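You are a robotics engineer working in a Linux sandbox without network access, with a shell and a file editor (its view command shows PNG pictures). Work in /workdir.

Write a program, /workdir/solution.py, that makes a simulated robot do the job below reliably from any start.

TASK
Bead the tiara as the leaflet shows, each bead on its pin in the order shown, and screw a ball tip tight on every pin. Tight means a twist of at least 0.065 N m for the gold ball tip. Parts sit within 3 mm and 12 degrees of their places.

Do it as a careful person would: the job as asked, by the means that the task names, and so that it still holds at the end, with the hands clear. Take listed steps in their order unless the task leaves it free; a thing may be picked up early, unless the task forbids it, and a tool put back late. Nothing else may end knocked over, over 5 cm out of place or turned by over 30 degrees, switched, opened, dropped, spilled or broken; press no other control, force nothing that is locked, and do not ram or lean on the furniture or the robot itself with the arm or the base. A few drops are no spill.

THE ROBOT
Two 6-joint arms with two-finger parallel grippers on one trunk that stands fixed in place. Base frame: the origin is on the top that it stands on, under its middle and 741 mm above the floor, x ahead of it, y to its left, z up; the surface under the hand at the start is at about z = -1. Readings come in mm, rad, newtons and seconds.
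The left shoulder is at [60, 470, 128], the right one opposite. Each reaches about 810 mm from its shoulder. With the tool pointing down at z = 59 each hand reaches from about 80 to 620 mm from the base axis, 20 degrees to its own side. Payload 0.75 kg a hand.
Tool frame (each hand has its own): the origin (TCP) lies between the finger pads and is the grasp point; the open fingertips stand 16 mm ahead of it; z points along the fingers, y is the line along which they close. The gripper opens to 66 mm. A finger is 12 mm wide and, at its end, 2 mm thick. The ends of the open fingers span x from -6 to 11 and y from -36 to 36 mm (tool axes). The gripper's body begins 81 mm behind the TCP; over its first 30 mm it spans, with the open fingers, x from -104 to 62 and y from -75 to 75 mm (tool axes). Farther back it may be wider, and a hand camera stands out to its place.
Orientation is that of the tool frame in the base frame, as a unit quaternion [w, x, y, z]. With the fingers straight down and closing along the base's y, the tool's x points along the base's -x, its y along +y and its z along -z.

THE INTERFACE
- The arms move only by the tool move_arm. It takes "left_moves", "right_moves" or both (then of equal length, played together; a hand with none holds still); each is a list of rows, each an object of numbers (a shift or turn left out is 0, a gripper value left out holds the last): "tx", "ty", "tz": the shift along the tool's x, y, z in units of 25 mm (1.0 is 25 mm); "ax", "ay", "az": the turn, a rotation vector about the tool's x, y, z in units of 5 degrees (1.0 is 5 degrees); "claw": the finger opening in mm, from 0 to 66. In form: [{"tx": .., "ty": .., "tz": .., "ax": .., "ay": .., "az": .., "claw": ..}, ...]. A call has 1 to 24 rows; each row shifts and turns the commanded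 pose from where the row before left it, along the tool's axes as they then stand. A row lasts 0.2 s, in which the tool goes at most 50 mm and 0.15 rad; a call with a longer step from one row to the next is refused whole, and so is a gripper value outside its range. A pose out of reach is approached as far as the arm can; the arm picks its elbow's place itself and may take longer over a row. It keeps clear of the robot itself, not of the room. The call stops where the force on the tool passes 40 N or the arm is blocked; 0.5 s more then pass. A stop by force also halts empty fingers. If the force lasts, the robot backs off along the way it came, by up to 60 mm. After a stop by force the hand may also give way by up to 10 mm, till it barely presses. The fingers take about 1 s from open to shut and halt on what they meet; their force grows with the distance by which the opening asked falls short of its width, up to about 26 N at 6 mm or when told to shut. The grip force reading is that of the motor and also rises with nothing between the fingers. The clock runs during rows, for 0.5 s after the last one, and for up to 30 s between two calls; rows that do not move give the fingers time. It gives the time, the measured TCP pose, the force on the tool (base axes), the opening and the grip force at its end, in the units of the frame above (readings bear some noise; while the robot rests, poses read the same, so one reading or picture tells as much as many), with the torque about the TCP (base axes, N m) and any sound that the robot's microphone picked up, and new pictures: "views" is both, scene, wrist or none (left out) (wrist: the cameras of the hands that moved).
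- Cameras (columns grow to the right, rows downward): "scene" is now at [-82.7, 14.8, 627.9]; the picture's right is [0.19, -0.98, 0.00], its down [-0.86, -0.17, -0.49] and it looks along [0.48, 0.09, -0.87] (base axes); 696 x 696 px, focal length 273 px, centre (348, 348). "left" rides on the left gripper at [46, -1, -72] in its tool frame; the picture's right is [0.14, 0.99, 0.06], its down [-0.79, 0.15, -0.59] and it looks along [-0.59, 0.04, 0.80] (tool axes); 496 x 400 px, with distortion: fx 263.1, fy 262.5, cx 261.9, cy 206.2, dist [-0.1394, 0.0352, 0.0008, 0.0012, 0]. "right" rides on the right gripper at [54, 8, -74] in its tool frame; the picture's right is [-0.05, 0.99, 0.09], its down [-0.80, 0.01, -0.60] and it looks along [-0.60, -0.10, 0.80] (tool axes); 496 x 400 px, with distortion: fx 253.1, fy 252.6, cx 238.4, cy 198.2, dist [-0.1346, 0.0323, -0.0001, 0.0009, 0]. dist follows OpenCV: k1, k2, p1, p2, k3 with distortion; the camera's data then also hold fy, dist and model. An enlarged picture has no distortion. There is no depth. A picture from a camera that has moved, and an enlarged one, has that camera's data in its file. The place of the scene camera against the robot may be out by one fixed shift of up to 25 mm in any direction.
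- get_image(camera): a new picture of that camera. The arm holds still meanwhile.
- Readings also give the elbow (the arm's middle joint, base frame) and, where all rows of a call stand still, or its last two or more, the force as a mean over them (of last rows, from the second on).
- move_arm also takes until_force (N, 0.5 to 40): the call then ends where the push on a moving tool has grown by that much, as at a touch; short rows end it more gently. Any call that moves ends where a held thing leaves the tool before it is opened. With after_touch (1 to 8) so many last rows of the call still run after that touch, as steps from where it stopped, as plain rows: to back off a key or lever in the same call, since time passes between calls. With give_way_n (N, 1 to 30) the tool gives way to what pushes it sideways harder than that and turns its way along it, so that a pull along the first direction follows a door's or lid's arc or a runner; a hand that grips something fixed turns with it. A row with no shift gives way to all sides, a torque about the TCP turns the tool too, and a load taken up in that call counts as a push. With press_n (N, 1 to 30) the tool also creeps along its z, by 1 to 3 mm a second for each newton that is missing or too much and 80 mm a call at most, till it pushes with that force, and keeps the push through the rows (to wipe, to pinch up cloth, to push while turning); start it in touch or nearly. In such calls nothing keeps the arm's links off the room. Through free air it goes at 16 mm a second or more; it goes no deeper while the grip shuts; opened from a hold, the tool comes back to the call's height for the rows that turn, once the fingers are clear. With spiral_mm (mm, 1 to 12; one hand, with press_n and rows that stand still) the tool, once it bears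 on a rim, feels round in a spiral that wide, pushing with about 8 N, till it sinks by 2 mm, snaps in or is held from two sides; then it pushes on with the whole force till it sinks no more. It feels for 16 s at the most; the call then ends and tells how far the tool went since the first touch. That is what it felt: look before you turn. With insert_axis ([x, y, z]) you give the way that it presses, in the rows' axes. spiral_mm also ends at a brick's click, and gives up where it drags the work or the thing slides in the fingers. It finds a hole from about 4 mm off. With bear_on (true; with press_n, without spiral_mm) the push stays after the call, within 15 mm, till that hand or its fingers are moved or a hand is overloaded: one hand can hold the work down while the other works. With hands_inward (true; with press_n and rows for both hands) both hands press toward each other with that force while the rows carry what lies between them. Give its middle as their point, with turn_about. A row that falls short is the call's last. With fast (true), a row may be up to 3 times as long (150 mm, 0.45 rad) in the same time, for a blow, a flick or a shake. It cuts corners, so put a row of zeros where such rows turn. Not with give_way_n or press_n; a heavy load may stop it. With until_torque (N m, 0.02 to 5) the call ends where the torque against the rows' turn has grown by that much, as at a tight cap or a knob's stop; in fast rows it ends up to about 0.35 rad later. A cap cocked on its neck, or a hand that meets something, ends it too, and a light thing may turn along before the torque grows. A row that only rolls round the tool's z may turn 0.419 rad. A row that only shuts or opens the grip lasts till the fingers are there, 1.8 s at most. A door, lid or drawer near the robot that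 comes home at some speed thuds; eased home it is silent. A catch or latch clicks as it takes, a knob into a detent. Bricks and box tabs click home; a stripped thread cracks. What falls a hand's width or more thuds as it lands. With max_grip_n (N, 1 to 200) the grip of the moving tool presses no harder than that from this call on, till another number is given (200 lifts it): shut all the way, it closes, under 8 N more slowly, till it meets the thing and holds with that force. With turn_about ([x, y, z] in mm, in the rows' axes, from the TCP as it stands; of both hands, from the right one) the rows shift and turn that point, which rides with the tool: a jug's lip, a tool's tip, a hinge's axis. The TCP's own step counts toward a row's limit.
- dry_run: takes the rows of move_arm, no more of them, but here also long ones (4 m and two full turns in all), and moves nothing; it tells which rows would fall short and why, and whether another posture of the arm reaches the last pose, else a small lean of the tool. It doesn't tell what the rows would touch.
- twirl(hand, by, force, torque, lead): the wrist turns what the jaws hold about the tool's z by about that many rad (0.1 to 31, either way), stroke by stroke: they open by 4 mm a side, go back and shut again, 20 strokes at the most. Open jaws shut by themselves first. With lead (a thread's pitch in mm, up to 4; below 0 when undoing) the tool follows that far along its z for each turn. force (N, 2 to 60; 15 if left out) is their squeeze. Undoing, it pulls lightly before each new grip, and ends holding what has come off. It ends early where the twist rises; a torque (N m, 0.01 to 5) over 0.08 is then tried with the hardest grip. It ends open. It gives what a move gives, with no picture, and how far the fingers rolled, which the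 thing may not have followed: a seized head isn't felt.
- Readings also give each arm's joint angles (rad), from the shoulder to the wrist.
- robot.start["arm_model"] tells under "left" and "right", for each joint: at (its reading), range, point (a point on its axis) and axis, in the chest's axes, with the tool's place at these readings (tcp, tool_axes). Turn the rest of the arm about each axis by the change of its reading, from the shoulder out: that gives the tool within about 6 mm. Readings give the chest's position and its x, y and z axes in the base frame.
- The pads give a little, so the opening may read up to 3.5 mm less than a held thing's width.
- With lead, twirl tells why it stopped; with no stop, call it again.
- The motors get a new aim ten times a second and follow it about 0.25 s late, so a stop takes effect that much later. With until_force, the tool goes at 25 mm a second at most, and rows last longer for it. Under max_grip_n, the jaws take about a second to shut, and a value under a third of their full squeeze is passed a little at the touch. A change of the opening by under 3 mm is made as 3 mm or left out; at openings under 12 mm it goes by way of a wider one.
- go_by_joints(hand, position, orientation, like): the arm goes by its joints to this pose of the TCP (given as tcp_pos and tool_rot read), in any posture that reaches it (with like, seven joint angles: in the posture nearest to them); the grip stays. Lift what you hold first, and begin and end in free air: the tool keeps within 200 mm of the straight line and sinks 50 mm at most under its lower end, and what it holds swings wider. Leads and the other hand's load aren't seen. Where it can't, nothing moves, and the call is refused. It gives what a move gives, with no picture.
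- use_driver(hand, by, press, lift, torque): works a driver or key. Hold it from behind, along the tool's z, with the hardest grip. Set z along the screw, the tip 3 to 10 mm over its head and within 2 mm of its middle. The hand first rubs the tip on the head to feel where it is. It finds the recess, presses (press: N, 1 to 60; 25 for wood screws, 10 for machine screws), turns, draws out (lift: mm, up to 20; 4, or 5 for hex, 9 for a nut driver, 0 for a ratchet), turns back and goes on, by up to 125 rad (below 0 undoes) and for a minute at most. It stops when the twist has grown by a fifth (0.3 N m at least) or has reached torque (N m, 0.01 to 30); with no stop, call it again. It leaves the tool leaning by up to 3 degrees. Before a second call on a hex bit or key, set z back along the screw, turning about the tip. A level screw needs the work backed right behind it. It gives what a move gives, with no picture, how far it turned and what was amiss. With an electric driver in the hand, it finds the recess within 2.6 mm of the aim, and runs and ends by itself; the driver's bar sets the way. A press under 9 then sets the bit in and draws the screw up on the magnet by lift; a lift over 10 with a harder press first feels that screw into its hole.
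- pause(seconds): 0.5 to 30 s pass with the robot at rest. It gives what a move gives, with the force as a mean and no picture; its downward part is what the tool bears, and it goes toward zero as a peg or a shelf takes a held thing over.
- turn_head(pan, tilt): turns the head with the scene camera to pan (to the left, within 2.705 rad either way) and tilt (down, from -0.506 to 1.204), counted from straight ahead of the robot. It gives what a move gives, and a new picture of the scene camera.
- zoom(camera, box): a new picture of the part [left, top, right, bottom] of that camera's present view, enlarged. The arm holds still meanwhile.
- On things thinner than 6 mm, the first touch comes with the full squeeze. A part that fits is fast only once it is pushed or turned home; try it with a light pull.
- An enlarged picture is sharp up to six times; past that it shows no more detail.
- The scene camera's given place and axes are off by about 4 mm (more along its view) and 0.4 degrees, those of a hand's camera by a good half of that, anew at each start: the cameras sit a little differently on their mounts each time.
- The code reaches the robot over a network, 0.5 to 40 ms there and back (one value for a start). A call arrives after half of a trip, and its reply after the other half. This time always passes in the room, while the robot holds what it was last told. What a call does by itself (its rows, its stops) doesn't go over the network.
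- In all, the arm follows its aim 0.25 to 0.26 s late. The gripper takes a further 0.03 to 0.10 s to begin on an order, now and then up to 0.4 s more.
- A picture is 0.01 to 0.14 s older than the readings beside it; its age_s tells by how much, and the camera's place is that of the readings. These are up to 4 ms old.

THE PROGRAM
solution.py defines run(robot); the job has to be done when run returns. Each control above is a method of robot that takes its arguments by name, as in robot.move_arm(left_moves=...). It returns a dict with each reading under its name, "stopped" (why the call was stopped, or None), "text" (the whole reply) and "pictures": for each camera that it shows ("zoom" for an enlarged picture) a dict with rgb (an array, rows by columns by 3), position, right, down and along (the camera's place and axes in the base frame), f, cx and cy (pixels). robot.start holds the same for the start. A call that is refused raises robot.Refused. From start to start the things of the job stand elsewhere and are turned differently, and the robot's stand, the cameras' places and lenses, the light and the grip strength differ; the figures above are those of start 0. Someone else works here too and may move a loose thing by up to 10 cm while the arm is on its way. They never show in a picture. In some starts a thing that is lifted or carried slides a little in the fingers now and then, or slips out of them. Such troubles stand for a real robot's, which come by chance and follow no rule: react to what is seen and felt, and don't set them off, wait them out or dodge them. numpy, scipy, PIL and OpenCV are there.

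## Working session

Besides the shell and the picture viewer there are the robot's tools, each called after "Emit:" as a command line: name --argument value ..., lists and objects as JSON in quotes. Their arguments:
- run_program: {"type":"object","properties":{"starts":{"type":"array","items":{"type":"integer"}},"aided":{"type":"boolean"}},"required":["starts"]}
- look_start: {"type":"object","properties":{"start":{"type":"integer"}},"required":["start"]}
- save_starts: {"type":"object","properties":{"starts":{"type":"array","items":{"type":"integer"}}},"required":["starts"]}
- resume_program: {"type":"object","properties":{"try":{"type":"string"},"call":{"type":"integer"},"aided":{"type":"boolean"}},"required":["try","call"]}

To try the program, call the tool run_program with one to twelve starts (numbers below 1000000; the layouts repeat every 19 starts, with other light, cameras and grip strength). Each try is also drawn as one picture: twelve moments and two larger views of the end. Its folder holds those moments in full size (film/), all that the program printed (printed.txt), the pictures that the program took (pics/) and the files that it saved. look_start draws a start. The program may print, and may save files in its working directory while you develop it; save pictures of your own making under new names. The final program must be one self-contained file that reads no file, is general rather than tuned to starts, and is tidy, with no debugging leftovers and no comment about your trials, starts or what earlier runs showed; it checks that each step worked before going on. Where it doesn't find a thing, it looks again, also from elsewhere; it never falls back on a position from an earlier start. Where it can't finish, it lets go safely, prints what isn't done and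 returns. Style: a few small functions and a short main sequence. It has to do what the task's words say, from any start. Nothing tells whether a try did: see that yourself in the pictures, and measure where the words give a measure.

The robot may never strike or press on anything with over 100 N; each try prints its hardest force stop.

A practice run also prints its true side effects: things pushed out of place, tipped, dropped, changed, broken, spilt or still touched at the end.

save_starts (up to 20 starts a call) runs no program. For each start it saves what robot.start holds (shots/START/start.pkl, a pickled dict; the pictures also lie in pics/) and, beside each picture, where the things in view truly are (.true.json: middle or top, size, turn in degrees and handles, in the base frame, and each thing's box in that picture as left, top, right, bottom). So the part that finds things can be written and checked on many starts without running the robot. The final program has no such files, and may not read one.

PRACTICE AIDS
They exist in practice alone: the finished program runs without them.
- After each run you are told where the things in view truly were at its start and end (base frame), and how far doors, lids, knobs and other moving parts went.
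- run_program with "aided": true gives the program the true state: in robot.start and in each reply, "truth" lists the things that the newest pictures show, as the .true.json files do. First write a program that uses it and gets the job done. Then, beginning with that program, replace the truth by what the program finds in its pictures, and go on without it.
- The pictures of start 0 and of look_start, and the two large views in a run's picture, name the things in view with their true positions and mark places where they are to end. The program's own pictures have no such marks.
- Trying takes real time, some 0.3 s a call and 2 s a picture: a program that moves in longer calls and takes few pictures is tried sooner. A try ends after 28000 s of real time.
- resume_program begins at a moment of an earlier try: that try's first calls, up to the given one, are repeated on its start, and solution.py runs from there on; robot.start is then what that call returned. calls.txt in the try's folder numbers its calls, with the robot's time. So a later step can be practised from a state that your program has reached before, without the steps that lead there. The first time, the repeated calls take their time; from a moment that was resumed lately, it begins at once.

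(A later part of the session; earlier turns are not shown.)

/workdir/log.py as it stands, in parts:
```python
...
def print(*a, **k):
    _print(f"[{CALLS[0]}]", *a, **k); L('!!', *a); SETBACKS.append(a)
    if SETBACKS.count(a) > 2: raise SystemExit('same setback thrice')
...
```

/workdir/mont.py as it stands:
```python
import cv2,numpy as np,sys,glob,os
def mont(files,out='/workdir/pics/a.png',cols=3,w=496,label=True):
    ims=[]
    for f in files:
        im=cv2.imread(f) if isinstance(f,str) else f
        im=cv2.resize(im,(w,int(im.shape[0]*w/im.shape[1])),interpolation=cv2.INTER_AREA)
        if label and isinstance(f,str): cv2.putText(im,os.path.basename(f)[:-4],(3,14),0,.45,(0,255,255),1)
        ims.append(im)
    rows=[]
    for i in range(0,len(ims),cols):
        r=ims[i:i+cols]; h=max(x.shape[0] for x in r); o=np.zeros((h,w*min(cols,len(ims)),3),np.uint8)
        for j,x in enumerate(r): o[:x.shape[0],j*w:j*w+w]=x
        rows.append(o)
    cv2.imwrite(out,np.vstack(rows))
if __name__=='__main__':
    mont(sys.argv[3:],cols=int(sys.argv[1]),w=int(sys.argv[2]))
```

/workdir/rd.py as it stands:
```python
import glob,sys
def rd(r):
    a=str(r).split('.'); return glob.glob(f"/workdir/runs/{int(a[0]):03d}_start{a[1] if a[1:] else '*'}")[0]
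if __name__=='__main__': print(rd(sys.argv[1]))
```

```bash
cd /workdir && cat src/h_mount.py src/i_main.py; cat ed.py log.py dbg.py
```

```text
# ---------------------------------------------------------------- threading and screwing

TWIST = 0.085
STANDOFF = 19
POOR_SIGHT = (-90, -25, 25, 90), (45, 0, 0, 12)  # tilts of the tool, and the cost of the view that each gives of a pin


def follow_tiara(cell, view):
    """Bring the tiara's pose up to date by a close view; tells whether enough of it is seen."""
    tiara, scale = cell.tiara, view.px_per_mm(cell.tiara.pose.p + UP * 30)
    now = Pose([*tiara.pose.p[:2], cell.bench.board.p[2]], turn(UP * rotvec(tiara.pose.R)[2]))
    pose, share = best(view.fit(tiara, start, scale * np.array([2, 1.5, 1, 0.7, 0.6]), [3, 3, 1.2, 0.002, 0.002, 0.03])
                       for start in (now, view.align(tiara, now, 8)))
    if share > 0.3:
        tiara.pose = pose
    return share > 0.3


def top_in(view, cell, arm, pin, reach):
    """Where the uppermost part on a pin shows, within a reach of its place; None if it is not there."""
    kind, seat = pin.stack[-1], cell.tiara.seat(pin, len(pin.stack) - 1)
    pose, share = best(kind.fit(view, start, [3, 3, 0.1], 0.01) for start in (Pose(seat), view.align(kind, Pose(seat), reach)))
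    if share > (0.3 if kind.is_bead else 0.45) and kind.colour_shows(view, view.project(pose.p), view.px_per_mm(seat), arm.grey, expected=True):
        return pose.p


def follow_bead(cell, arm, pin, view):
    """Bring the tiara's pose up to date by the last bead on a pin."""
    bead = top_in(view, cell, arm, pin, 11) if pin.stack else None
    if bead is None:
        raise Setback(f"the {pin.name} pin is not where it was")
    cell.tiara.pull(pin, bead)


def follow_thread(cell, pin, view):
    """Bring the tiara's pose up to date by the thread of a pin; tells whether that is seen."""
    tiara, thread = cell.tiara, Thread(cell.tiara.size)
    start = view.align(thread, Pose(tiara.end(pin)), 2.5)
    pose, share = view.fit(thread, start, view.px_per_mm(start.p) * np.array([0.7, 0.5, 0.4]), [1, 1] + [0.001] * 4)
    seen = share > 0.3 and view.sample(view.hidden, view.project(pose(thread.solid))).mean() <= 60
    if seen:
        tiara.pull(pin, pose.p)
    return seen


def strokes(cell, arm, pin, seat, kind):
    """Each clear screwing stroke round a pin, as its cost, the tool's axes at its start and its angle; best first."""
    ways = cell.bench.stances(arm, Pose(seat), 0, SCREW_GRIP - UP * (THREAD_RUN - pin.sunk), span(kind), pin, STANDOFF + 3)
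    ways = sorted(((arm.chain.inverse(pose)[5] * arm.chain.sense, cost, pose) for cost, pose in ways), key=first)
    return sorted(((0.2 * max(cost for _, cost, _ in ways[i:j + 1]) - min(end[0] - start[0], 4.5) + 0.01 * (j - i), start[2].R, end[0] - start[0])
                   for i, start in enumerate(ways) for j, end in enumerate(ways)
                   if j > i + 1 and end[0] - start[0] < (j - i + 0.5) * np.radians(15)), key=first)


def mounting(cell, arm, pin, held, slip=0):
    """The axes with which a tool can put a held part on a pin, and the angle that it is free to roll from there; or None."""
    kind, tilt = held.kind, tilt_of(held.pose.axis) + slip
    seat = cell.tiara.seat(pin, len(pin.stack), kind)
    if held.crosswise or not kind.is_bead and abs(tilt) > 5:
        return None
    if not kind.is_bead:
        return next(((R, arc) for _, R, arc in strokes(cell, arm, pin, seat, kind)), None)
    rise = cell.tiara.end(pin)[2] + kind.height / 2 + STANDOFF - seat[2]
    return next(((pose.R, 0) for _, pose in cell.bench.stances(arm, Pose(seat), tilt, held.pose.p, span(kind), pin, rise)), None)


def plan(cell, part, pin):
    """Arm, pose and opening for taking a part, and whether it can then go straight to its pin; roomy grips come first."""
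    kind, spots, upright = part.kind, cell.bench.clearings(cell.arms, part), part.pose.axis[2] > 0.9
    for slack, leeway in ((9, 0), (5, 0), (5, 3), (5, 8)):
        grips = list(holds(cell, part, range(-90, 91, 6) if kind.is_bead else range(-138, 139, 6), slack, leeway))
        grips += [] if upright else sorted(crosswise_holds(cell, part, slack, leeway), key=first)[:6]
        ways = [(cost + LEANS[lean], lean, grip) for cost, *grip in grips for lean in LEANS]
        if upright or kind.is_long:
            ways += [(cost + np.interp(tilt_of(Held(part, grip[1]).pose.axis), *POOR_SIGHT), "pin", grip) for cost, *grip in grips]
        for _, end, (arm, pose, opening) in sorted(ways, key=first):
            held = Held(part, pose)
            onward = all(mounting(cell, arm, pin, held, slip) for slip in (0, -3, 3)) if end == "pin" else placing(cell, arm, held, end, spots)
            if onward and cell.can_go(arm, pose.moved(UP * HOVER)):
                return arm, pose, opening, end == "pin"
    raise Setback(f"no hand can take the {kind.name}")


def fetch(cell, kind, pin):
    """Get a part into a hand that can put it on a pin, setting it upright or handing it over on the way if need be."""
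    part = locate(cell, kind, cell.tiara.pose(pin.foot * [1, 8, 0]))
    for _ in range(7):
        arm, pose, opening, direct = plan(cell, part, pin)
        try:
            taken = take(cell, arm, part, pose, opening)
        except Setback:
            cell.bench.shunned.append(pose)
            raise
        if taken and direct:
            return arm
        if taken:
            set_down(cell, arm)
            part = locate(cell, kind, cell.bench.loose[-1].pose.p)
    raise Setback(f"the {kind.name} cannot be brought to the {pin.name} pin")


def engagement(cell, arm, pin):
    """How far a pin's end has gone into the held part."""
    return cell.tiara.end(pin)[2] + arm.held.kind.height / 2 - arm.tool(arm.held.pose.p)[2]


def take_aim(cell, arm, pin):
    """Hover over a pin and see just where its end and the held part are; gives the angle that the hand is free to roll."""
    tiara, held, kind = cell.tiara, arm.held, arm.held.kind
    for _ in range(4):
        (R, arc), axis, end = mounting(cell, arm, pin, held) or (None, None), held.pose.axis, tiara.end(pin)
        if R is None:
            raise Setback(f"the {kind.name} is held badly for the {pin.name} pin")
        cell.go(arm, Pose(end + UP * (kind.height / 2 + STANDOFF) - R @ held.pose.p, R))
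        view = arm.look(end + UP * 4, 45 if kind.is_bead else 24)
        follow_held(arm, view)
        if not (kind.is_bead and follow_tiara(cell, view)):
            follow_bead(cell, arm, pin, view)
        if (kind.is_bead or follow_thread(cell, pin, view)) and angle(axis, held.pose.axis) < 0.12 and length(tiara.end(pin) - end) < 5:
            return arc
    raise Setback(f"the end of the {pin.name} pin is not seen well")


def enter(cell, arm, pin, nudge):
    """Lower the held part onto the end of a pin; gives the tool's pose for the moment they meet."""
    held = arm.held
    R = turn(np.cross(arm.tool.R @ held.pose.axis, UP)) @ arm.tool.R
    meeting = Pose(cell.tiara.end(pin) + UP * held.kind.height / 2 + nudge * unit(np.cross(R[:, 1], UP)) - R @ held.pose.p, R)
    for height in (10, 5.5, 3.5, 2):
        arm.glide(meeting.moved(UP * height))
    arm.glide(meeting.moved(UP * -5.5), touching=True)
    return meeting


def slide_home(cell, arm, pin, meeting):
    """Lower a bead down its pin; tells whether it went all the way."""
    kind = arm.held.kind
    way = cell.tiara.end(pin)[2] + kind.height / 2 - cell.tiara.seat(pin, len(pin.stack), kind)[2] - 1.5
    for asked, further in ((5.5, 10), (10, way)):
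        if engagement(cell, arm, pin) < asked - 3.5:
            return False
        arm.glide(meeting.moved(UP * -further), touching=True)
    return engagement(cell, arm, pin) > way - 6


def sight_gap(cell, arm, pin):
    """How far apart the middles of the held ball tip and of the bead under it look, in mm."""
    view, seat = arm.look(cell.tiara.end(pin), 24), cell.tiara.seat(pin, len(pin.stack) - 1)
    follow_held(arm, view)
    tip = arm.tool(arm.held.pose.p)
    lift = tip - cell.tiara.seat(pin, len(pin.stack), arm.held.kind)
    pose, _ = best(pin.stack[-1].fit(view, Pose(start), [2] * 3, 0.02) for start in (seat, seat + lift))
    return length(view.project(tip) - view.project(pose.p)) / view.px_per_mm(tip)


def start_thread(cell, arm, pin, arc):
    """Give a ball tip its first turn and a light pull; let it go if it stays on, else turn it back. Tells which it was."""
    stroke, _ = arm.roll(min(arc, 1.3), until_torque=TWIST)
    down, gap = arm.tool, sight_gap(cell, arm, pin)
    arm.glide(down.moved(UP * 6 - 1.2 * down.R[:, 0]))
    stays_on = sight_gap(cell, arm, pin) < gap + 1.9
    arm.glide(down, touching=True)
    if stays_on:
        arm.grip(span(arm.held.kind))
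    arm.roll(-stroke)
    return stays_on


def mount(cell, arm, pin):
    """Put the held part on a pin and let it go."""
    kind = arm.held.kind
    for nudge in (0, 0, 1.2, -1.2):
        arc = take_aim(cell, arm, pin)
        meeting = enter(cell, arm, pin, nudge)
        if slide_home(cell, arm, pin, meeting) if kind.is_bead else start_thread(cell, arm, pin, arc):
            arm.grip(span(kind))
            arm.held = None
            pin.stack.append(kind)
            return
        arm.rise(engagement(cell, arm, pin) + 8)
    raise Setback(f"the {kind.name} does not go onto the {pin.name} pin")


def sight_top(cell, arm, pin):
    return top_in(arm.look(cell.tiara.seat(pin, len(pin.stack) - 1), 22), cell, arm, pin, 7)


def is_on(cell, pin):
    """Whether the uppermost part that is thought to be on a pin is seen there from one of two sides."""
    seat = cell.tiara.seat(pin, len(pin.stack) - 1)
    return any(sight_top(cell, arm, pin) is not None for arm in circle(cell, seat, pin, 2))


def straddle(cell, arm, pin, R):
    """Centre the open fingers on the ball tip of a pin."""
    tiara, place = cell.tiara, len(pin.stack) - 1
    seen = sight_top(cell, arm, pin)
    if seen is None:
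        raise Setback(f"the ball tip is not seen on the {pin.name} pin")
    tiara.pull(pin, seen)
    goal = Pose(tiara.seat(pin, place) - R @ SCREW_GRIP, R)
    for _ in range(3):
        if length((goal.p - arm.tool.p) @ R / [1.0, 1.5, 1.8]) > 1 or angle(R[:, 0], arm.tool.R[:, 0]) > 0.1:
            arm.glide(goal)


def tighten(cell, pin):
    """Screw the ball tip of a pin down, stroke by stroke, till it has withstood the twist twice."""
    kind, seat = pin.stack[-1], cell.tiara.seat(pin, len(pin.stack) - 1)
    ways = [(cost + length(arm.tool.p - seat), arm, R, arc) for arm in cell.arms for cost, R, arc in strokes(cell, arm, pin, seat, kind)[:1]]
    if not ways:
        raise Setback(f"no hand can turn the ball tip of the {pin.name} pin")
    (_, arm, R, arc), stops = min(ways, key=first), 0
    if length(arm.tool.p - seat) > 18:
        cell.go(arm, Pose(seat + UP * HOVER - R @ SCREW_GRIP, R), span(kind))
        straddle(cell, arm, pin, R)
    for _ in range(4 + int(8 * np.pi / arc)):
        straddle(cell, arm, pin, R)
        arm.grip(0)
        if arm.opening < 2 * kind.radius - 5:
            raise Setback(f"no ball tip is felt on the {pin.name} pin")
        stroke, stopped = arm.roll(arc, until_torque=TWIST)
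        gripped, stops = abs(arm.opening - 2 * kind.radius + 1) < 2.5, (stops + 1) * stopped
        arm.grip(span(kind))
        if stops > 1 and stroke < 0.8 and gripped:
            return
        arm.roll(-stroke)
        pin.sunk = min(pin.sunk + PITCH * stroke / (2 * np.pi), THREAD_RUN)
    raise Setback(f"the ball tip of the {pin.name} pin does not get tight")


def withdraw(cell, arm):
    """Lift a hand straight up till it is clear of the floor and of any pin under it."""
    at = arm.tool.p
    tops = [end[2] + 30 for end in map(cell.tiara.end, cell.tiara.pins) if length((end - at)[:2]) < 25]
    height = max([cell.bench.floor(at)[2] + 35, *tops]) - at[2]
    if height > 3:
        arm.rise(height)


# ---------------------------------------------------------------- the job

STEPS = [("centre", "purple bead"), ("left outer", "blue bead"), ("left inner", "red bead"), ("right inner", "red bead"), ("right outer", "blue bead"),
         ("right inner", "white bead"), ("centre", "white bead"), ("left inner", "white bead"), ("centre", "red bead"), ("centre", "blue bead"),
         ("left inner", "ball tip"), ("right inner", "ball tip"), ("right outer", "ball tip"), ("left outer", "ball tip"), ("centre", "ball tip")]


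def let_go(cell):
    """Get both hands empty and clear of the work."""
    for arm in cell.arms:
        if arm.held and arm.opening < 2 * arm.held.kind.radius - 5:
            arm.held = None
        if not arm.held and arm.opening < 20:
            arm.grip(23)
        withdraw(cell, arm)
        if arm.held:
            set_down(cell, arm)
    cell.park(cell.arms)


def finish(cell, pin):
    """Check the bead just put on a pin, or tighten its ball tip; then lift the hand clear."""
    arm = min(cell.arms, key=lambda arm: length(arm.tool.p - cell.tiara.end(pin)))
    if not pin.stack[-1].is_bead:
        tighten(cell, pin)
    elif sight_top(cell, arm, pin) is None:
        raise Setback(f"the {pin.stack[-1].name} is not seen on the {pin.name} pin")
    for arm in cell.arms:
        withdraw(cell, arm)


def do_step(cell, pin, kind):
    """Put a part on a pin for good; after a setback, look afresh and try again."""
    below, offered, cell.bench.shunned = list(pin.stack), False, []
    for attempt in range(8):
        try:
            if attempt:
                let_go(cell)
                pin.stack = below + [kind] * offered
                cell.survey()
            if not (offered and is_on(cell, pin)):
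                pin.stack, pin.sunk = list(below), 0.0
                arm, offered = fetch(cell, kind, pin), True
                mount(cell, arm, pin)
            return finish(cell, pin)
        except Setback as setback:
            print(f"{kind.name} for the {pin.name} pin: {setback}")
    raise Setback("it was tried too often")


def run(robot):
    cell, left = Cell(robot), list(STEPS)
    try:
        cell.get_ready()
        while left:
            name, kind = left[0]
            do_step(cell, next(pin for pin in cell.tiara.pins if pin.name == name), cell.kinds[kind])
            left.pop(0)
    except (Setback, robot.Refused) as setback:
        print(f"Stopped: {setback}")
    try:
        let_go(cell)
    except (Setback, robot.Refused) as setback:
        print(f"The hands are not put away: {setback}")
    print("Not done: " + ", ".join(f"{kind} on the {name} pin" for name, kind in left) if left else "The tiara is finished.")
def sub(f,a,b):
    f='/workdir/'+f; s=open(f).read(); assert s.count(a)==1,(f,a,s.count(a)); open(f,'w').write(s.replace(a,b))
def between(f,a,b,new):
    f='/workdir/'+f; s=open(f).read(); i=s.index(a); j=s.index(b,i) if b else len(s); open(f,'w').write(s[:i]+new+s[j:])


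def L(*a):
    with open('log.txt', 'a') as f: _print(f"[{CALLS[0]} v{_N[0]-1} {time.time()-T0:.0f}s]", *a, file=f)
_print = print
def print(*a, **k):
    _print(f"[{CALLS[0]}]", *a, **k); L('!!', *a); SETBACKS.append(a)
    if SETBACKS.count(a) > 2: raise SystemExit('same setback thrice')
SETBACKS = []
T0 = time.time()
def hook_robot(robot):
    def wrap(name):
        f = getattr(robot, name)
        def g(**k):
            CALLS[0] += 1; r = f(**k)
            if name == 'zoom': TRUTH[0] = r.get('truth')
            if name == 'move_arm':
                e = extra(r)
                if r['stopped'] and 'torque grew' not in r['stopped'] or any(w in e for w in ('reach', 'short', 'sound', 'thud', 'click', 'crack')): L('   reply:', e[:260])
            return r
        return g
    class R:
        start, Refused = robot.start, robot.Refused
    for n in ('zoom', 'move_arm', 'turn_head', 'pause'): setattr(R, n, staticmethod(wrap(n)))
    return R
def true_of(name, p):
    ts = [t for t in TRUTH[0] or [] if t['name'].endswith(name) and length(np.subtract(t['centre'], p)) < 30]
    t = min(ts, key=lambda t: length(np.subtract(t['centre'], p)), default=None)
    return t and f"true{np.subtract(t['centre'], p).round(1)} tilt {t.get('tilt')} yaw {t['yaw']}"
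def azel(a): return f"lean {np.degrees(angle(a, UP)):.0f} az {np.degrees(np.arctan2(a[1], a[0])):.0f}"
def W(name, after, before=None):
    f = globals()[name]
    def g(*a, **k):
        b = before(*a, **k) if before else None
        r = f(*a, **k); after(r, b, *a, **k); return r
    globals()[name] = g
_learn = Part.learn
def _ln(self, view, pixel):
    r = _learn(self, view, pixel)
    if r:
        L('  learn', self.kind.name[:4], f"{FIT[0]:.2f}", self.pose.p.round(1), azel(self.pose.axis), f"lead {self.lead:.2f}", true_of(self.kind.name, self.pose.p))
    else: L('  NO FIT', f"{FIT[0]:.2f}")
    return r
Part.learn = _ln
W('watch', lambda r, b, cell, arm, part: r or L('  NOT SEEN', part.kind.name, part.pose.p, true_of(part.kind.name, part.pose.p)))
W('plan', lambda r, b, cell, part, pin: L(' plan', r[0].side, f"tilt {tilt_of(r[1].R[2]):.0f} phi {tilt_of(Held(part, r[1]).pose.axis):.0f} open {r[2]:.0f}", 'direct' if r[3] else 'stage', 'CROSS' * bool(Held(part, r[1]).crosswise)))
W('take', lambda r, b, cell, arm, *a: L(' take', r, r and (arm.held.pose.p.round(1), arm.opening, arm.reply[arm.side + '_grip_force'])))
W('follow_held', lambda r, b, arm, view: L(f"  held {FIT[0]:.2f}", arm.held.pose.p.round(1), 'moved', (arm.held.pose.p - b).round(1), azel(arm.tool.R @ arm.held.pose.axis), true_of(arm.held.kind.name, arm.tool(arm.held.pose.p))), lambda arm, view: arm.held.pose.p)
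W('follow_tiara', lambda r, b, cell, view: L(f"  tiara {FIT[0]:.2f} moved", (cell.tiara.pose.p - b.p).round(1), f"{np.degrees(rotvec(cell.tiara.pose.R @ b.R.T)[2]):.1f}", true_of('band', cell.tiara.pose(np.array([-15, 0, 46]) * cell.tiara.size))), lambda cell, view: cell.tiara.pose)
W('set_down', lambda r, b, cell, arm: L(' set down', cell.bench.loose[-1].pose.p.round(1), azel(arm.tool.R @ b.pose.axis)), lambda cell, arm: arm.held)
W('enter', lambda r, b, cell, arm, pin, nudge: L('  enter', nudge, 'misses', *[m.round(1) for m in MISS[-3:]], 'F', arm.reply[arm.side + '_contact_force']))
W('slide_home', lambda r, b, cell, arm, pin, m: L('  slide', r, *[m.round(1) for m in MISS[-2:]], 'F', arm.reply[arm.side + '_contact_force']))
W('start_thread', lambda r, b, cell, arm, pin, m: L('  start', r, 'off', (b(arm.held.pose.p) - cell.tiara.seat(pin, len(pin.stack), arm.held.kind)).round(1) @ np.eye(3)), lambda cell, arm, pin, m: arm.tool)
W('sight_top', lambda r, b, cell, arm, pin: L('  top', None if r is None else ((r - cell.tiara.seat(pin, len(pin.stack) - 1)).round(1), 'in tool', arm.tool.inverse()(r).round(1)), f"{FIT[0]:.2f}", true_of(pin.stack[-1].name, cell.tiara.seat(pin, len(pin.stack) - 1))))
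W('follow_bead', lambda r, b, cell, arm, pin, view: L(f"  bead {FIT[0]:.2f} moved", (cell.tiara.end(pin) - b).round(1)), lambda cell, arm, pin, view: cell.tiara.end(pin))
W('follow_thread', lambda r, b, cell, pin, view: L(f"  thread {r} th {LASTFIT[0]:.2f} moved", (cell.tiara.end(pin) - b).round(1), true_of('band', cell.tiara.pose(np.array([-15, 0, 46]) * cell.tiara.size))), lambda cell, pin, view: cell.tiara.end(pin))
W('sight_gap', lambda r, b, cell, arm, pin: L(f'  gap {r:.1f}', arm.tool.p.round(1), 'F', arm.reply[arm.side + '_contact_force'], true_of('band', cell.tiara.pose(np.array([-15, 0, 46]) * cell.tiara.size))))
LASTFIT = [0]; _vf = View.fit
def _vfit(*a):
    r = _vf(*a); LASTFIT[0] = r[1]; return r
View.fit = _vfit
W('do_step', lambda *a: None, lambda cell, pin, kind: (L('STEP', kind.name, pin.name), pickle.dump(dict(state(cell), stacks=[[k.name for k in p.stack] for p in cell.tiara.pins], head=(cell.head.p, cell.head.R), lens=cell.lens, grey=cell.grey, kit=(cell.bench.kit.p, cell.bench.kit.R),
  loose=[(p.kind.name, p.pose.p) for p in cell.bench.loose], aims=[a.aim for a in cell.arms], step=(pin.name, kind.name)), open(f'step{CALLS[0]}.pkl', 'wb'))))
MISS, FIT = [], [0]
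_best = best
def best(fits):
    r = _best(fits); FIT[0] = r[1]; return r
_glide = Arm.glide
def _gl(self, goal, *a, **k):
    _glide(self, goal, *a, **k); MISS.append(self.tool.p - goal.p)
Arm.glide = _gl
_roll = Arm.roll
def _rl(self, by, **k):
    p = self.tool.p; r = _roll(self, by, **k)
    if by > 0: L(f"  stroke {np.degrees(r[0]):.0f}/{np.degrees(by):.0f}", 'STOP' * r[1], 'drift', (self.tool.p - p).round(1), 'w', self.opening, 'F', self.reply[self.side + '_contact_force'], 'T', self.reply[self.side + '_torque'][2])
    return r
Arm.roll = _rl
_survey = Cell.survey
def _sur(self):
    _survey(self); pickle.dump(state(self), open('state.pkl', 'wb')); L('survey', [(p.kind.name[:4], *p.pose.p.round().astype(int).tolist()) for p in self.bench.loose])
Cell.survey = _sur
_cal = Cell.calibrate
def _cl(self):
    _cal(self); L('calibrated', self.tiara.pose.p, round(self.tiara.size, 3), *[np.degrees(a.nominal.at - a.chain.at).round(1) for a in self.arms])
Cell.calibrate = _cl
_run = run
def run(robot):
    pickle.dump(robot.start, open('start.pkl', 'wb')); _run(hook_robot(robot)); L('END')


# ---- development only
import pickle, time, os, sys
TRUTH = [None]; CALLS = [0]
np.set_printoptions(precision=2, suppress=True, linewidth=170)
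_N = [0]
def _save(view, tag, **k):
    n = f"v{_N[0]:03d}_{tag}"; _N[0] += 1; view.name = n
    pic = dict(view.pic); cv2.imwrite(n + ".png", pic.pop("rgb")[:, :, ::-1])
    pic.update(k, cam=(view.camera.p, view.camera.R), hidden=np.packbits(view.hidden > 0)); pickle.dump(pic, open(n + ".pkl", "wb"))
_vi = View.__init__
def _vinit(self, picture, camera): _vi(self, picture, camera); self.pic = picture
View.__init__ = _vinit
_look = Arm.look
def _lk(self, point, radius):
    v = _look(self, point, radius)
    _save(v, self.side[0] + '_' + sys._getframe(1).f_code.co_name, q=self.q, side=self.side, opening=self.opening, tool=(self.tool.p, self.tool.R), eye=(self.eye.p, self.eye.R), point=point, grey=self.grey,
          held=self.held and (self.held.kind.name, self.held.pose.p, self.held.pose.R), truth=TRUTH[0], caller=sys._getframe(1).f_code.co_name, tiara=(CELL.tiara.pose.p, CELL.tiara.pose.R, CELL.tiara.size, [[k.name for k in p.stack] for p in CELL.tiara.pins]))
    return v
Arm.look = _lk
_ci = Cell.__init__
def _cinit(self, robot):
    global CELL
    CELL = self; _ci(self, robot)
Cell.__init__ = _cinit
_ov = Cell.overlook
def _over(self, point, radius):
    v = _ov(self, point, radius); _save(v, "s", point=point); return v
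Cell.overlook = _over
def state(c):
    return dict(tiara=(c.tiara.pose.p.tolist(), rotvec(c.tiara.pose.R).tolist(), float(c.tiara.size)), leaflet=(c.bench.leaflet.pose.p.tolist(), rotvec(c.bench.leaflet.pose.R).tolist()),
                arms=[((a.nominal.at - a.chain.at).tolist(), a.eye.p.tolist(), rotvec(a.eye.R).tolist(), a.grey.tolist()) for a in c.arms])
def restore(c, s):
    P = lambda p, r: Pose(p, turn(r))
    c.tiara.pose, c.tiara.size, c.bench.leaflet.pose = P(*s["tiara"][:2]), s["tiara"][2], P(*s["leaflet"])
    c.bench.kit = c.bench.home = c.tiara.pose
    for a, (o, p, r, g) in zip(c.arms, s["arms"]): a.chain, a.eye, a.grey = Chain(c.robot.start, a.side, np.array(o)), P(p, r), np.array(g)
def resumed(robot, startfile, statefile):
    now = robot.start; s = pickle.load(open(startfile, 'rb')); s.update({k: v for k, v in now.items() if k != 'pictures'}); robot.start = s
    c = Cell(robot); restore(c, pickle.load(open(statefile, 'rb'))); c.kinds = {name: Kind(name, c.tiara.size) for name in KINDS}
    return c
def show(arm,tag):
    r=arm.reply; s=arm.side; print(tag,'tool',arm.tool.p,'roll',round(arm.q[5],2),'open',arm.opening,'grip',r[s+'_grip_force'],'F',r[s+'_contact_force'],'T',r[s+'_torque'],'t',r['time'])
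def extra(r): return ' | '.join(l for l in r['text'].split('\n') if not l.startswith(('left_','right_','chest','head','time')))
```

```bash
cd /workdir && cp -r src old/src9 && ls runs | tail -30 && cat runs/039_*/log.txt runs/036_*/log.txt | grep "  learn" | awk '{print $5, $6}' | python3 -c "
import sys,collections,numpy as np
d=collections.defaultdict(list)
for l in sys.stdin:
    k,s=l.split()[0],l.split()[-1]
    try: d[k].append(float(s))
    except: pass
for k,v in d.items(): print(k,len(v),np.percentile(v,[1,5,10,25,50,75]).round(2))
"; cat runs/039_*/log.txt runs/036_*/log.txt | grep "  held" | awk '{print $5}' | python3 -c "
import sys,numpy as np
v=[float(l) for l in sys.stdin]; print(len(v), np.sort(v)[:30], np.percentile(v,[5,10,25,50]))"; cat rp2.py; cat col.py
```

```text
035_start75
036_start43
036_start46
036_start47
036_start48
036_start49
036_start50
036_start52
036_start53
036_start54
036_start74
036_start94
037_start43
038_start43
039_start113
039_start51
039_start57
039_start58
039_start59
039_start60
039_start61
039_start62
039_start63
039_start64
039_start73
039_start93
040_start47
040_start57
040_start58
040_start64
purp 75 [0.58 0.6  0.62 0.65 0.68 0.71]
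blue 362 [0.4  0.5  0.55 0.64 0.72 0.78]
red 210 [0.61 0.64 0.65 0.67 0.71 0.73]
whit 236 [0.31 0.38 0.69 0.82 0.87 0.89]
ball 442 [0.34 0.48 0.56 0.73 0.79 0.83]
650 [0.37 0.4  0.46 0.46 0.47 0.47 0.5  0.53 0.54 0.56 0.58 0.6  0.61 0.61
 0.63 0.63 0.64 0.64 0.65 0.65 0.68 0.68 0.68 0.68 0.68 0.69 0.69 0.69
 0.69 0.69] [0.7045 0.749  0.83   0.99  ]
# replay inspections of many runs through the present code, report only the bad ones
from col import *
from multiprocessing import Pool
def one(d):
    run=os.path.basename(d).replace('_start','.').lstrip('0'); c=Cell(FakeRobot(d+'/start.pkl')); part=None; out=[]; prev=-9
    for v in views(run,'[lr]_watch'):
        p=v.pic; n=int(v.name[1:4])
        T=p['tiara']; c.tiara.pose=c.bench.kit=c.bench.home=Pose(T[0],T[1]); c.tiara.size=T[2]; K={n:Kind(n,T[2]) for n in KINDS}
        for pin,s in zip(c.tiara.pins,T[3]): pin.stack=[K[n] for n in s]
        arm=c.arms[p['side']=='right']; arm.grey=p['grey']; arm.look=lambda *a:v
        t=truth_at(v,p['point'],18)
        if not t: continue
        name=kname(t['name']); name='ball tip' if name=='yellow bead' else name
        if n!=prev+1 or part.kind.name!=name or length(part.pose.p-p['point'])>25: part=Part(K[name],p['point'])
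        prev=n; ok=watch(c,arm,part); lean=np.degrees(angle(part.pose.axis,UP)); tt=t.get('tilt') or 0
        if part.kind.is_bead: lean,tt=min(lean,180-lean),min(tt,180-tt)
        m=part.poll(part.kind)[1].max()-part.poll(K['yellow bead'])[1].max() if name=='ball tip' and len(part.sightings)==2 and ok else None
        out.append(dict(run=run,n=n,kind=kname(t['name']),ok=ok,k=len(part.sightings),lean=lean,tt=tt,err=np.subtract(t['centre'],part.pose.p),lead=part.lead,like=part.likeness,m=m))
    return out
if __name__=='__main__':
    ds=[d for g in sys.argv[1:] for d in sorted(glob.glob('/workdir/runs/'+g+'*')) if '036_start43' not in d]
    R=Pool(2).map(one,ds,1); pickle.dump(R,open('rp2.pkl','wb'))
    for rs in R:
        if not rs: continue
        z=np.median([r['err'][2] for r in rs])
        for r in rs:
            if not r['ok'] or r['k']>1 and r['kind']!='yellow bead' and (abs(r['lean']-r['tt'])>8 or abs(r['err'][2]-z)>4): print(r['run'],r['n'],r['kind'],r['ok'],r['k'],round(r['lean']),r['tt'],round(r['err'][2]-z,1),f"lead {r['lead']:.2f} like {r['like']:.2f}")
    A=[r for rs in R for r in rs]; print(len(A))
    for k in ('ball tip','yellow bead'): print(k,np.sort([r['m'] for r in A if r['kind']==k and r['m'] is not None])[:12])
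from rd import rd
from dev import *
def views(run,pat='[lr]_*'):
    d=rd(run)
    for f in sorted(glob.glob(f'{d}/v???_{pat}.pkl')):
        v=lv(f[:-4]); v.name=f.split('/')[-1][:-4]; v.hidden=np.unpackbits(v.pic['hidden'])[:v.hidden.size].reshape(v.hidden.shape)*255; yield v
def kname(n): return next((k for k in KINDS if n.endswith(k)),None)
def truth_at(v,point,r=14):
    ts=[t for t in v.pic['truth'] or [] if kname(t['name']) and length(np.subtract(t['centre'],point))<r]
    return min(ts,key=lambda t:length(np.subtract(t['centre'],point)),default=None)
if __name__=='__main__':
  for v in views(sys.argv[1]):
    p=v.pic
    if p['caller'] not in('watch','sight_top'): continue
    t=truth_at(v,p['point'],20)
    if not t: continue
    k=Kind(kname(t['name']),p['tiara'][2]); b=t['box'] if 'box' in t else None
    pose=v.align(k,Pose(p['point']),8,v.camera.R.T[:2]); pixel=v.project(pose.p); scale=v.px_per_mm(pose.p)
    rings = np.multiply.outer([0, 0.15, 0.3, 0.45, 0.6, 0.7], lathe([(1, 0)], 16)[:, :2])
    colours = v.sample(v.log, pixel + rings * k.radius * scale); body=colours[3:].reshape(-1,3)
    looks = np.r_[hue(body) - p['grey'], 0.4 * (colours[:5, :, 2].max() - np.median(body[:, 2]))]
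    print(v.name,k.name.split()[0],*looks.round(2),round(angle(looks,k.looks),2),round(length(looks)/length(k.looks),2),k.colour_shows(v,pixel,scale,p["grey"],False))
```

```bash
cd /workdir && grep -H "  held 0\.[345]" runs/039_*/log.txt runs/036_*/log.txt | cut -c1-200; cat pz.py pv.py; cat dev.py | head -40
```

```text
runs/039_start51/log.txt:[698 v161 1763s]   held 0.46 [ 3.5  0.  10.5] moved [0. 0. 0.] lean 84 az 27 true[ 4.6  1.  -4.9] tilt 84 yaw 98.0
runs/039_start64/log.txt:[313 v97 848s]   held 0.46 [ 8.3 -0.  17.1] moved [0. 0. 0.] lean 1 az -157 true[ 4.   1.6 11.8] tilt 43 yaw -83.0
runs/036_start43/log.txt:[700 v178 1869s]   held 0.37 [ 4.4 -0.   9.7] moved [0. 0. 0.] lean 1 az 102 true[-0.   9.5 -0.6] tilt 117 yaw 145.0
runs/036_start43/log.txt:[702 v179 1882s]   held 0.40 [ 4.4 -0.   9.7] moved [0. 0. 0.] lean 0 az 128 true[ 4.9  3.4 -0.3] tilt 134 yaw 82.0
runs/036_start46/log.txt:[389 v104 887s]   held 0.50 [2.8 0.  8.3] moved [0. 0. 0.] lean 0 az -172 true[-0.3 -0.5 -1.1] tilt 180 yaw 97.0
runs/036_start48/log.txt:[287 v87 659s]   held 0.54 [ 1.3 -0.3  7.4] moved [ 0.5 -0.3 -3.4] lean 26 az 104 true[-2.9 -1.  -4.5] tilt 0 yaw -102.0
runs/036_start48/log.txt:[291 v89 664s]   held 0.53 [ 1.  -0.3  7.3] moved [-0.1 -0.1  0. ] lean 1 az -91 true[-2.4 -1.4 -4.8] tilt 1 yaw -102.0
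runs/036_start49/log.txt:[266 v70 609s]   held 0.47 [ 2.6 -0.   9.2] moved [0. 0. 0.] lean 0 az -16 true[ 2.1 -2.  -2. ] tilt 1 yaw -54.0
runs/036_start49/log.txt:[374 v94 843s]   held 0.47 [ 3.5 -0.   9.3] moved [0. 0. 0.] lean 0 az -34 true[ 3.4 -0.9 -1.1] tilt 0 yaw 127.0
runs/036_start54/log.txt:[103 v34 291s]   held 0.56 [ 4.7 -0.3 13.5] moved [-0.3 -0.  -0.2] lean 0 az 173 true[-1.   0.5 -3.7] tilt 173 yaw 52.0
runs/036_start54/log.txt:[111 v35 304s]   held 0.58 [ 4.7 -0.3 13.5] moved [ 0. -0.  0.] lean 0 az -105 true[-1.2  0.2 -3.5] tilt 172 yaw 52.0
from rd import rd
# crops round the looked-at point
from col import *
run=sys.argv[1]; ims=[]; R=float(os.environ.get('R',13))
for n in sys.argv[2:]:
    f=glob.glob(f'{rd(run)}/v{int(n):03d}_*.pkl')[0]; v=lv(f[:-4]); p=v.pic
    pt=p['point']
    if p['held'] and not os.environ.get('PT'): pt=Pose(*p['tool'])(p['held'][1])
    c=v.project(np.array(pt)); s=v.px_per_mm(pt)*R/150
    M=np.array([[s,0,c[0]-150*s],[0,s,c[1]-150*s]]); im=cv2.warpAffine(p['rgb'][:,:,::-1],M,(300,300),flags=cv2.INTER_CUBIC|cv2.WARP_INVERSE_MAP)
    im=(255*(im/255.)**0.7).astype(np.uint8); cv2.putText(im,f.split('/')[-1][:-4]+f" {np.degrees(angle(unit(v.camera.p-pt),UP)):.0f}",(3,14),0,0.5,(0,255,255),1); ims.append(im)
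while len(ims)%5: ims.append(ims[0]*0)
cv2.imwrite('/workdir/pics/a.png',np.vstack([np.hstack(ims[i:i+5]) for i in range(0,len(ims),5)]))
from rd import rd
import sys,glob,cv2,numpy as np
from mont import mont
run=rd(sys.argv[1])
ims=[]
for n in sys.argv[2:]:
    f=glob.glob(f'{run}/v{int(n):03d}_*.png')[0]; im=cv2.imread(f)
    im=(255*(im/255.)**0.7).astype(np.uint8); im=cv2.resize(im,(372,300)) if im.shape[0]!=im.shape[1] else cv2.resize(im,(300,300))
    im=cv2.copyMakeBorder(im,0,0,0,372-im.shape[1],cv2.BORDER_CONSTANT)
    cv2.putText(im,f.split('/')[-1][:-4],(3,14),0,0.5,(0,255,255),1); ims.append(im)
while len(ims)%4: ims.append(ims[0]*0)
cv2.imwrite('/workdir/pics/a.png',np.vstack([np.hstack(ims[i:i+4]) for i in range(0,len(ims),4)]))
import glob,os,sys,pickle,time
for f in sorted(glob.glob('/workdir/src/*.py')): exec(compile(open(f).read(),f,'exec'))
np.set_printoptions(precision=2, suppress=True, linewidth=160)
from mont import mont
def load(n):
    p=pickle.load(open(n+'.pkl','rb')); p['rgb']=cv2.imread(n+'.png')[:,:,::-1].copy(); return p
def lv(n):
    p=load(n); v=View(p,Pose(*p['cam']) if 'cam' in p else camera_of(p)); v.pic=p; return v
class FakeRobot:
    def __init__(s,path): s.start=pickle.load(open(path,'rb'))
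def draw(view,thing=None,pose=None,reach=3,k=2,crop=None,gamma=1,im=None):
    if im is None:
        im=cv2.resize(np.clip(np.exp(view.log)-15,0,255)[:,:,::-1],None,fx=k,fy=k,interpolation=cv2.INTER_CUBIC)
        im=(255*(np.clip(im,0,255)/255.)**gamma).astype(np.uint8).copy()
    if thing is None: return im
    pts,nrm,tn=thing.outline(view,pose); u=view.project(pts)
    if len(u):
        m,s=view.edges(u,nrm,tn,reach)
        for p,a,b in zip(u,m,s): cv2.circle(im,tuple(int(round(x*16)) for x in (p+.5)*k-.5),16,(0,255,0) if abs(a)<1 and b>.05 else (255,0,255),-1,cv2.LINE_AA,4)
    if crop is not None and len(u):
        c=((u.max(0)+u.min(0))/2*k); h=(u.max(0)-u.min(0)).max()*k*crop/2
        im=cv2.getRectSubPix(im,(int(2*h),int(2*h)),(float(c[0]),float(c[1])))
    return im
```

```bash
cd /workdir && R=16 python3 pz.py 36.49 70 94 && cp pics/a.png pics/b1.png && R=16 python3 pz.py 36.46 104 && cp pics/a.png pics/b2.png && R=16 python3 pz.py 36.48 87 89 && cp pics/a.png pics/b3.png && R=16 python3 pz.py 36.54 34 35 && python3 -c "
import cv2,numpy as np
a=[cv2.imread('pics/'+n+'.png') for n in ('b1','b2','b3','a')]
cv2.imwrite('pics/a.png',np.vstack([np.hstack([a[0][:,:600],a[1][:,:600]]),np.hstack([a[2][:,:600],a[3][:,:600]])]))"
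```

```text
(no output)
```

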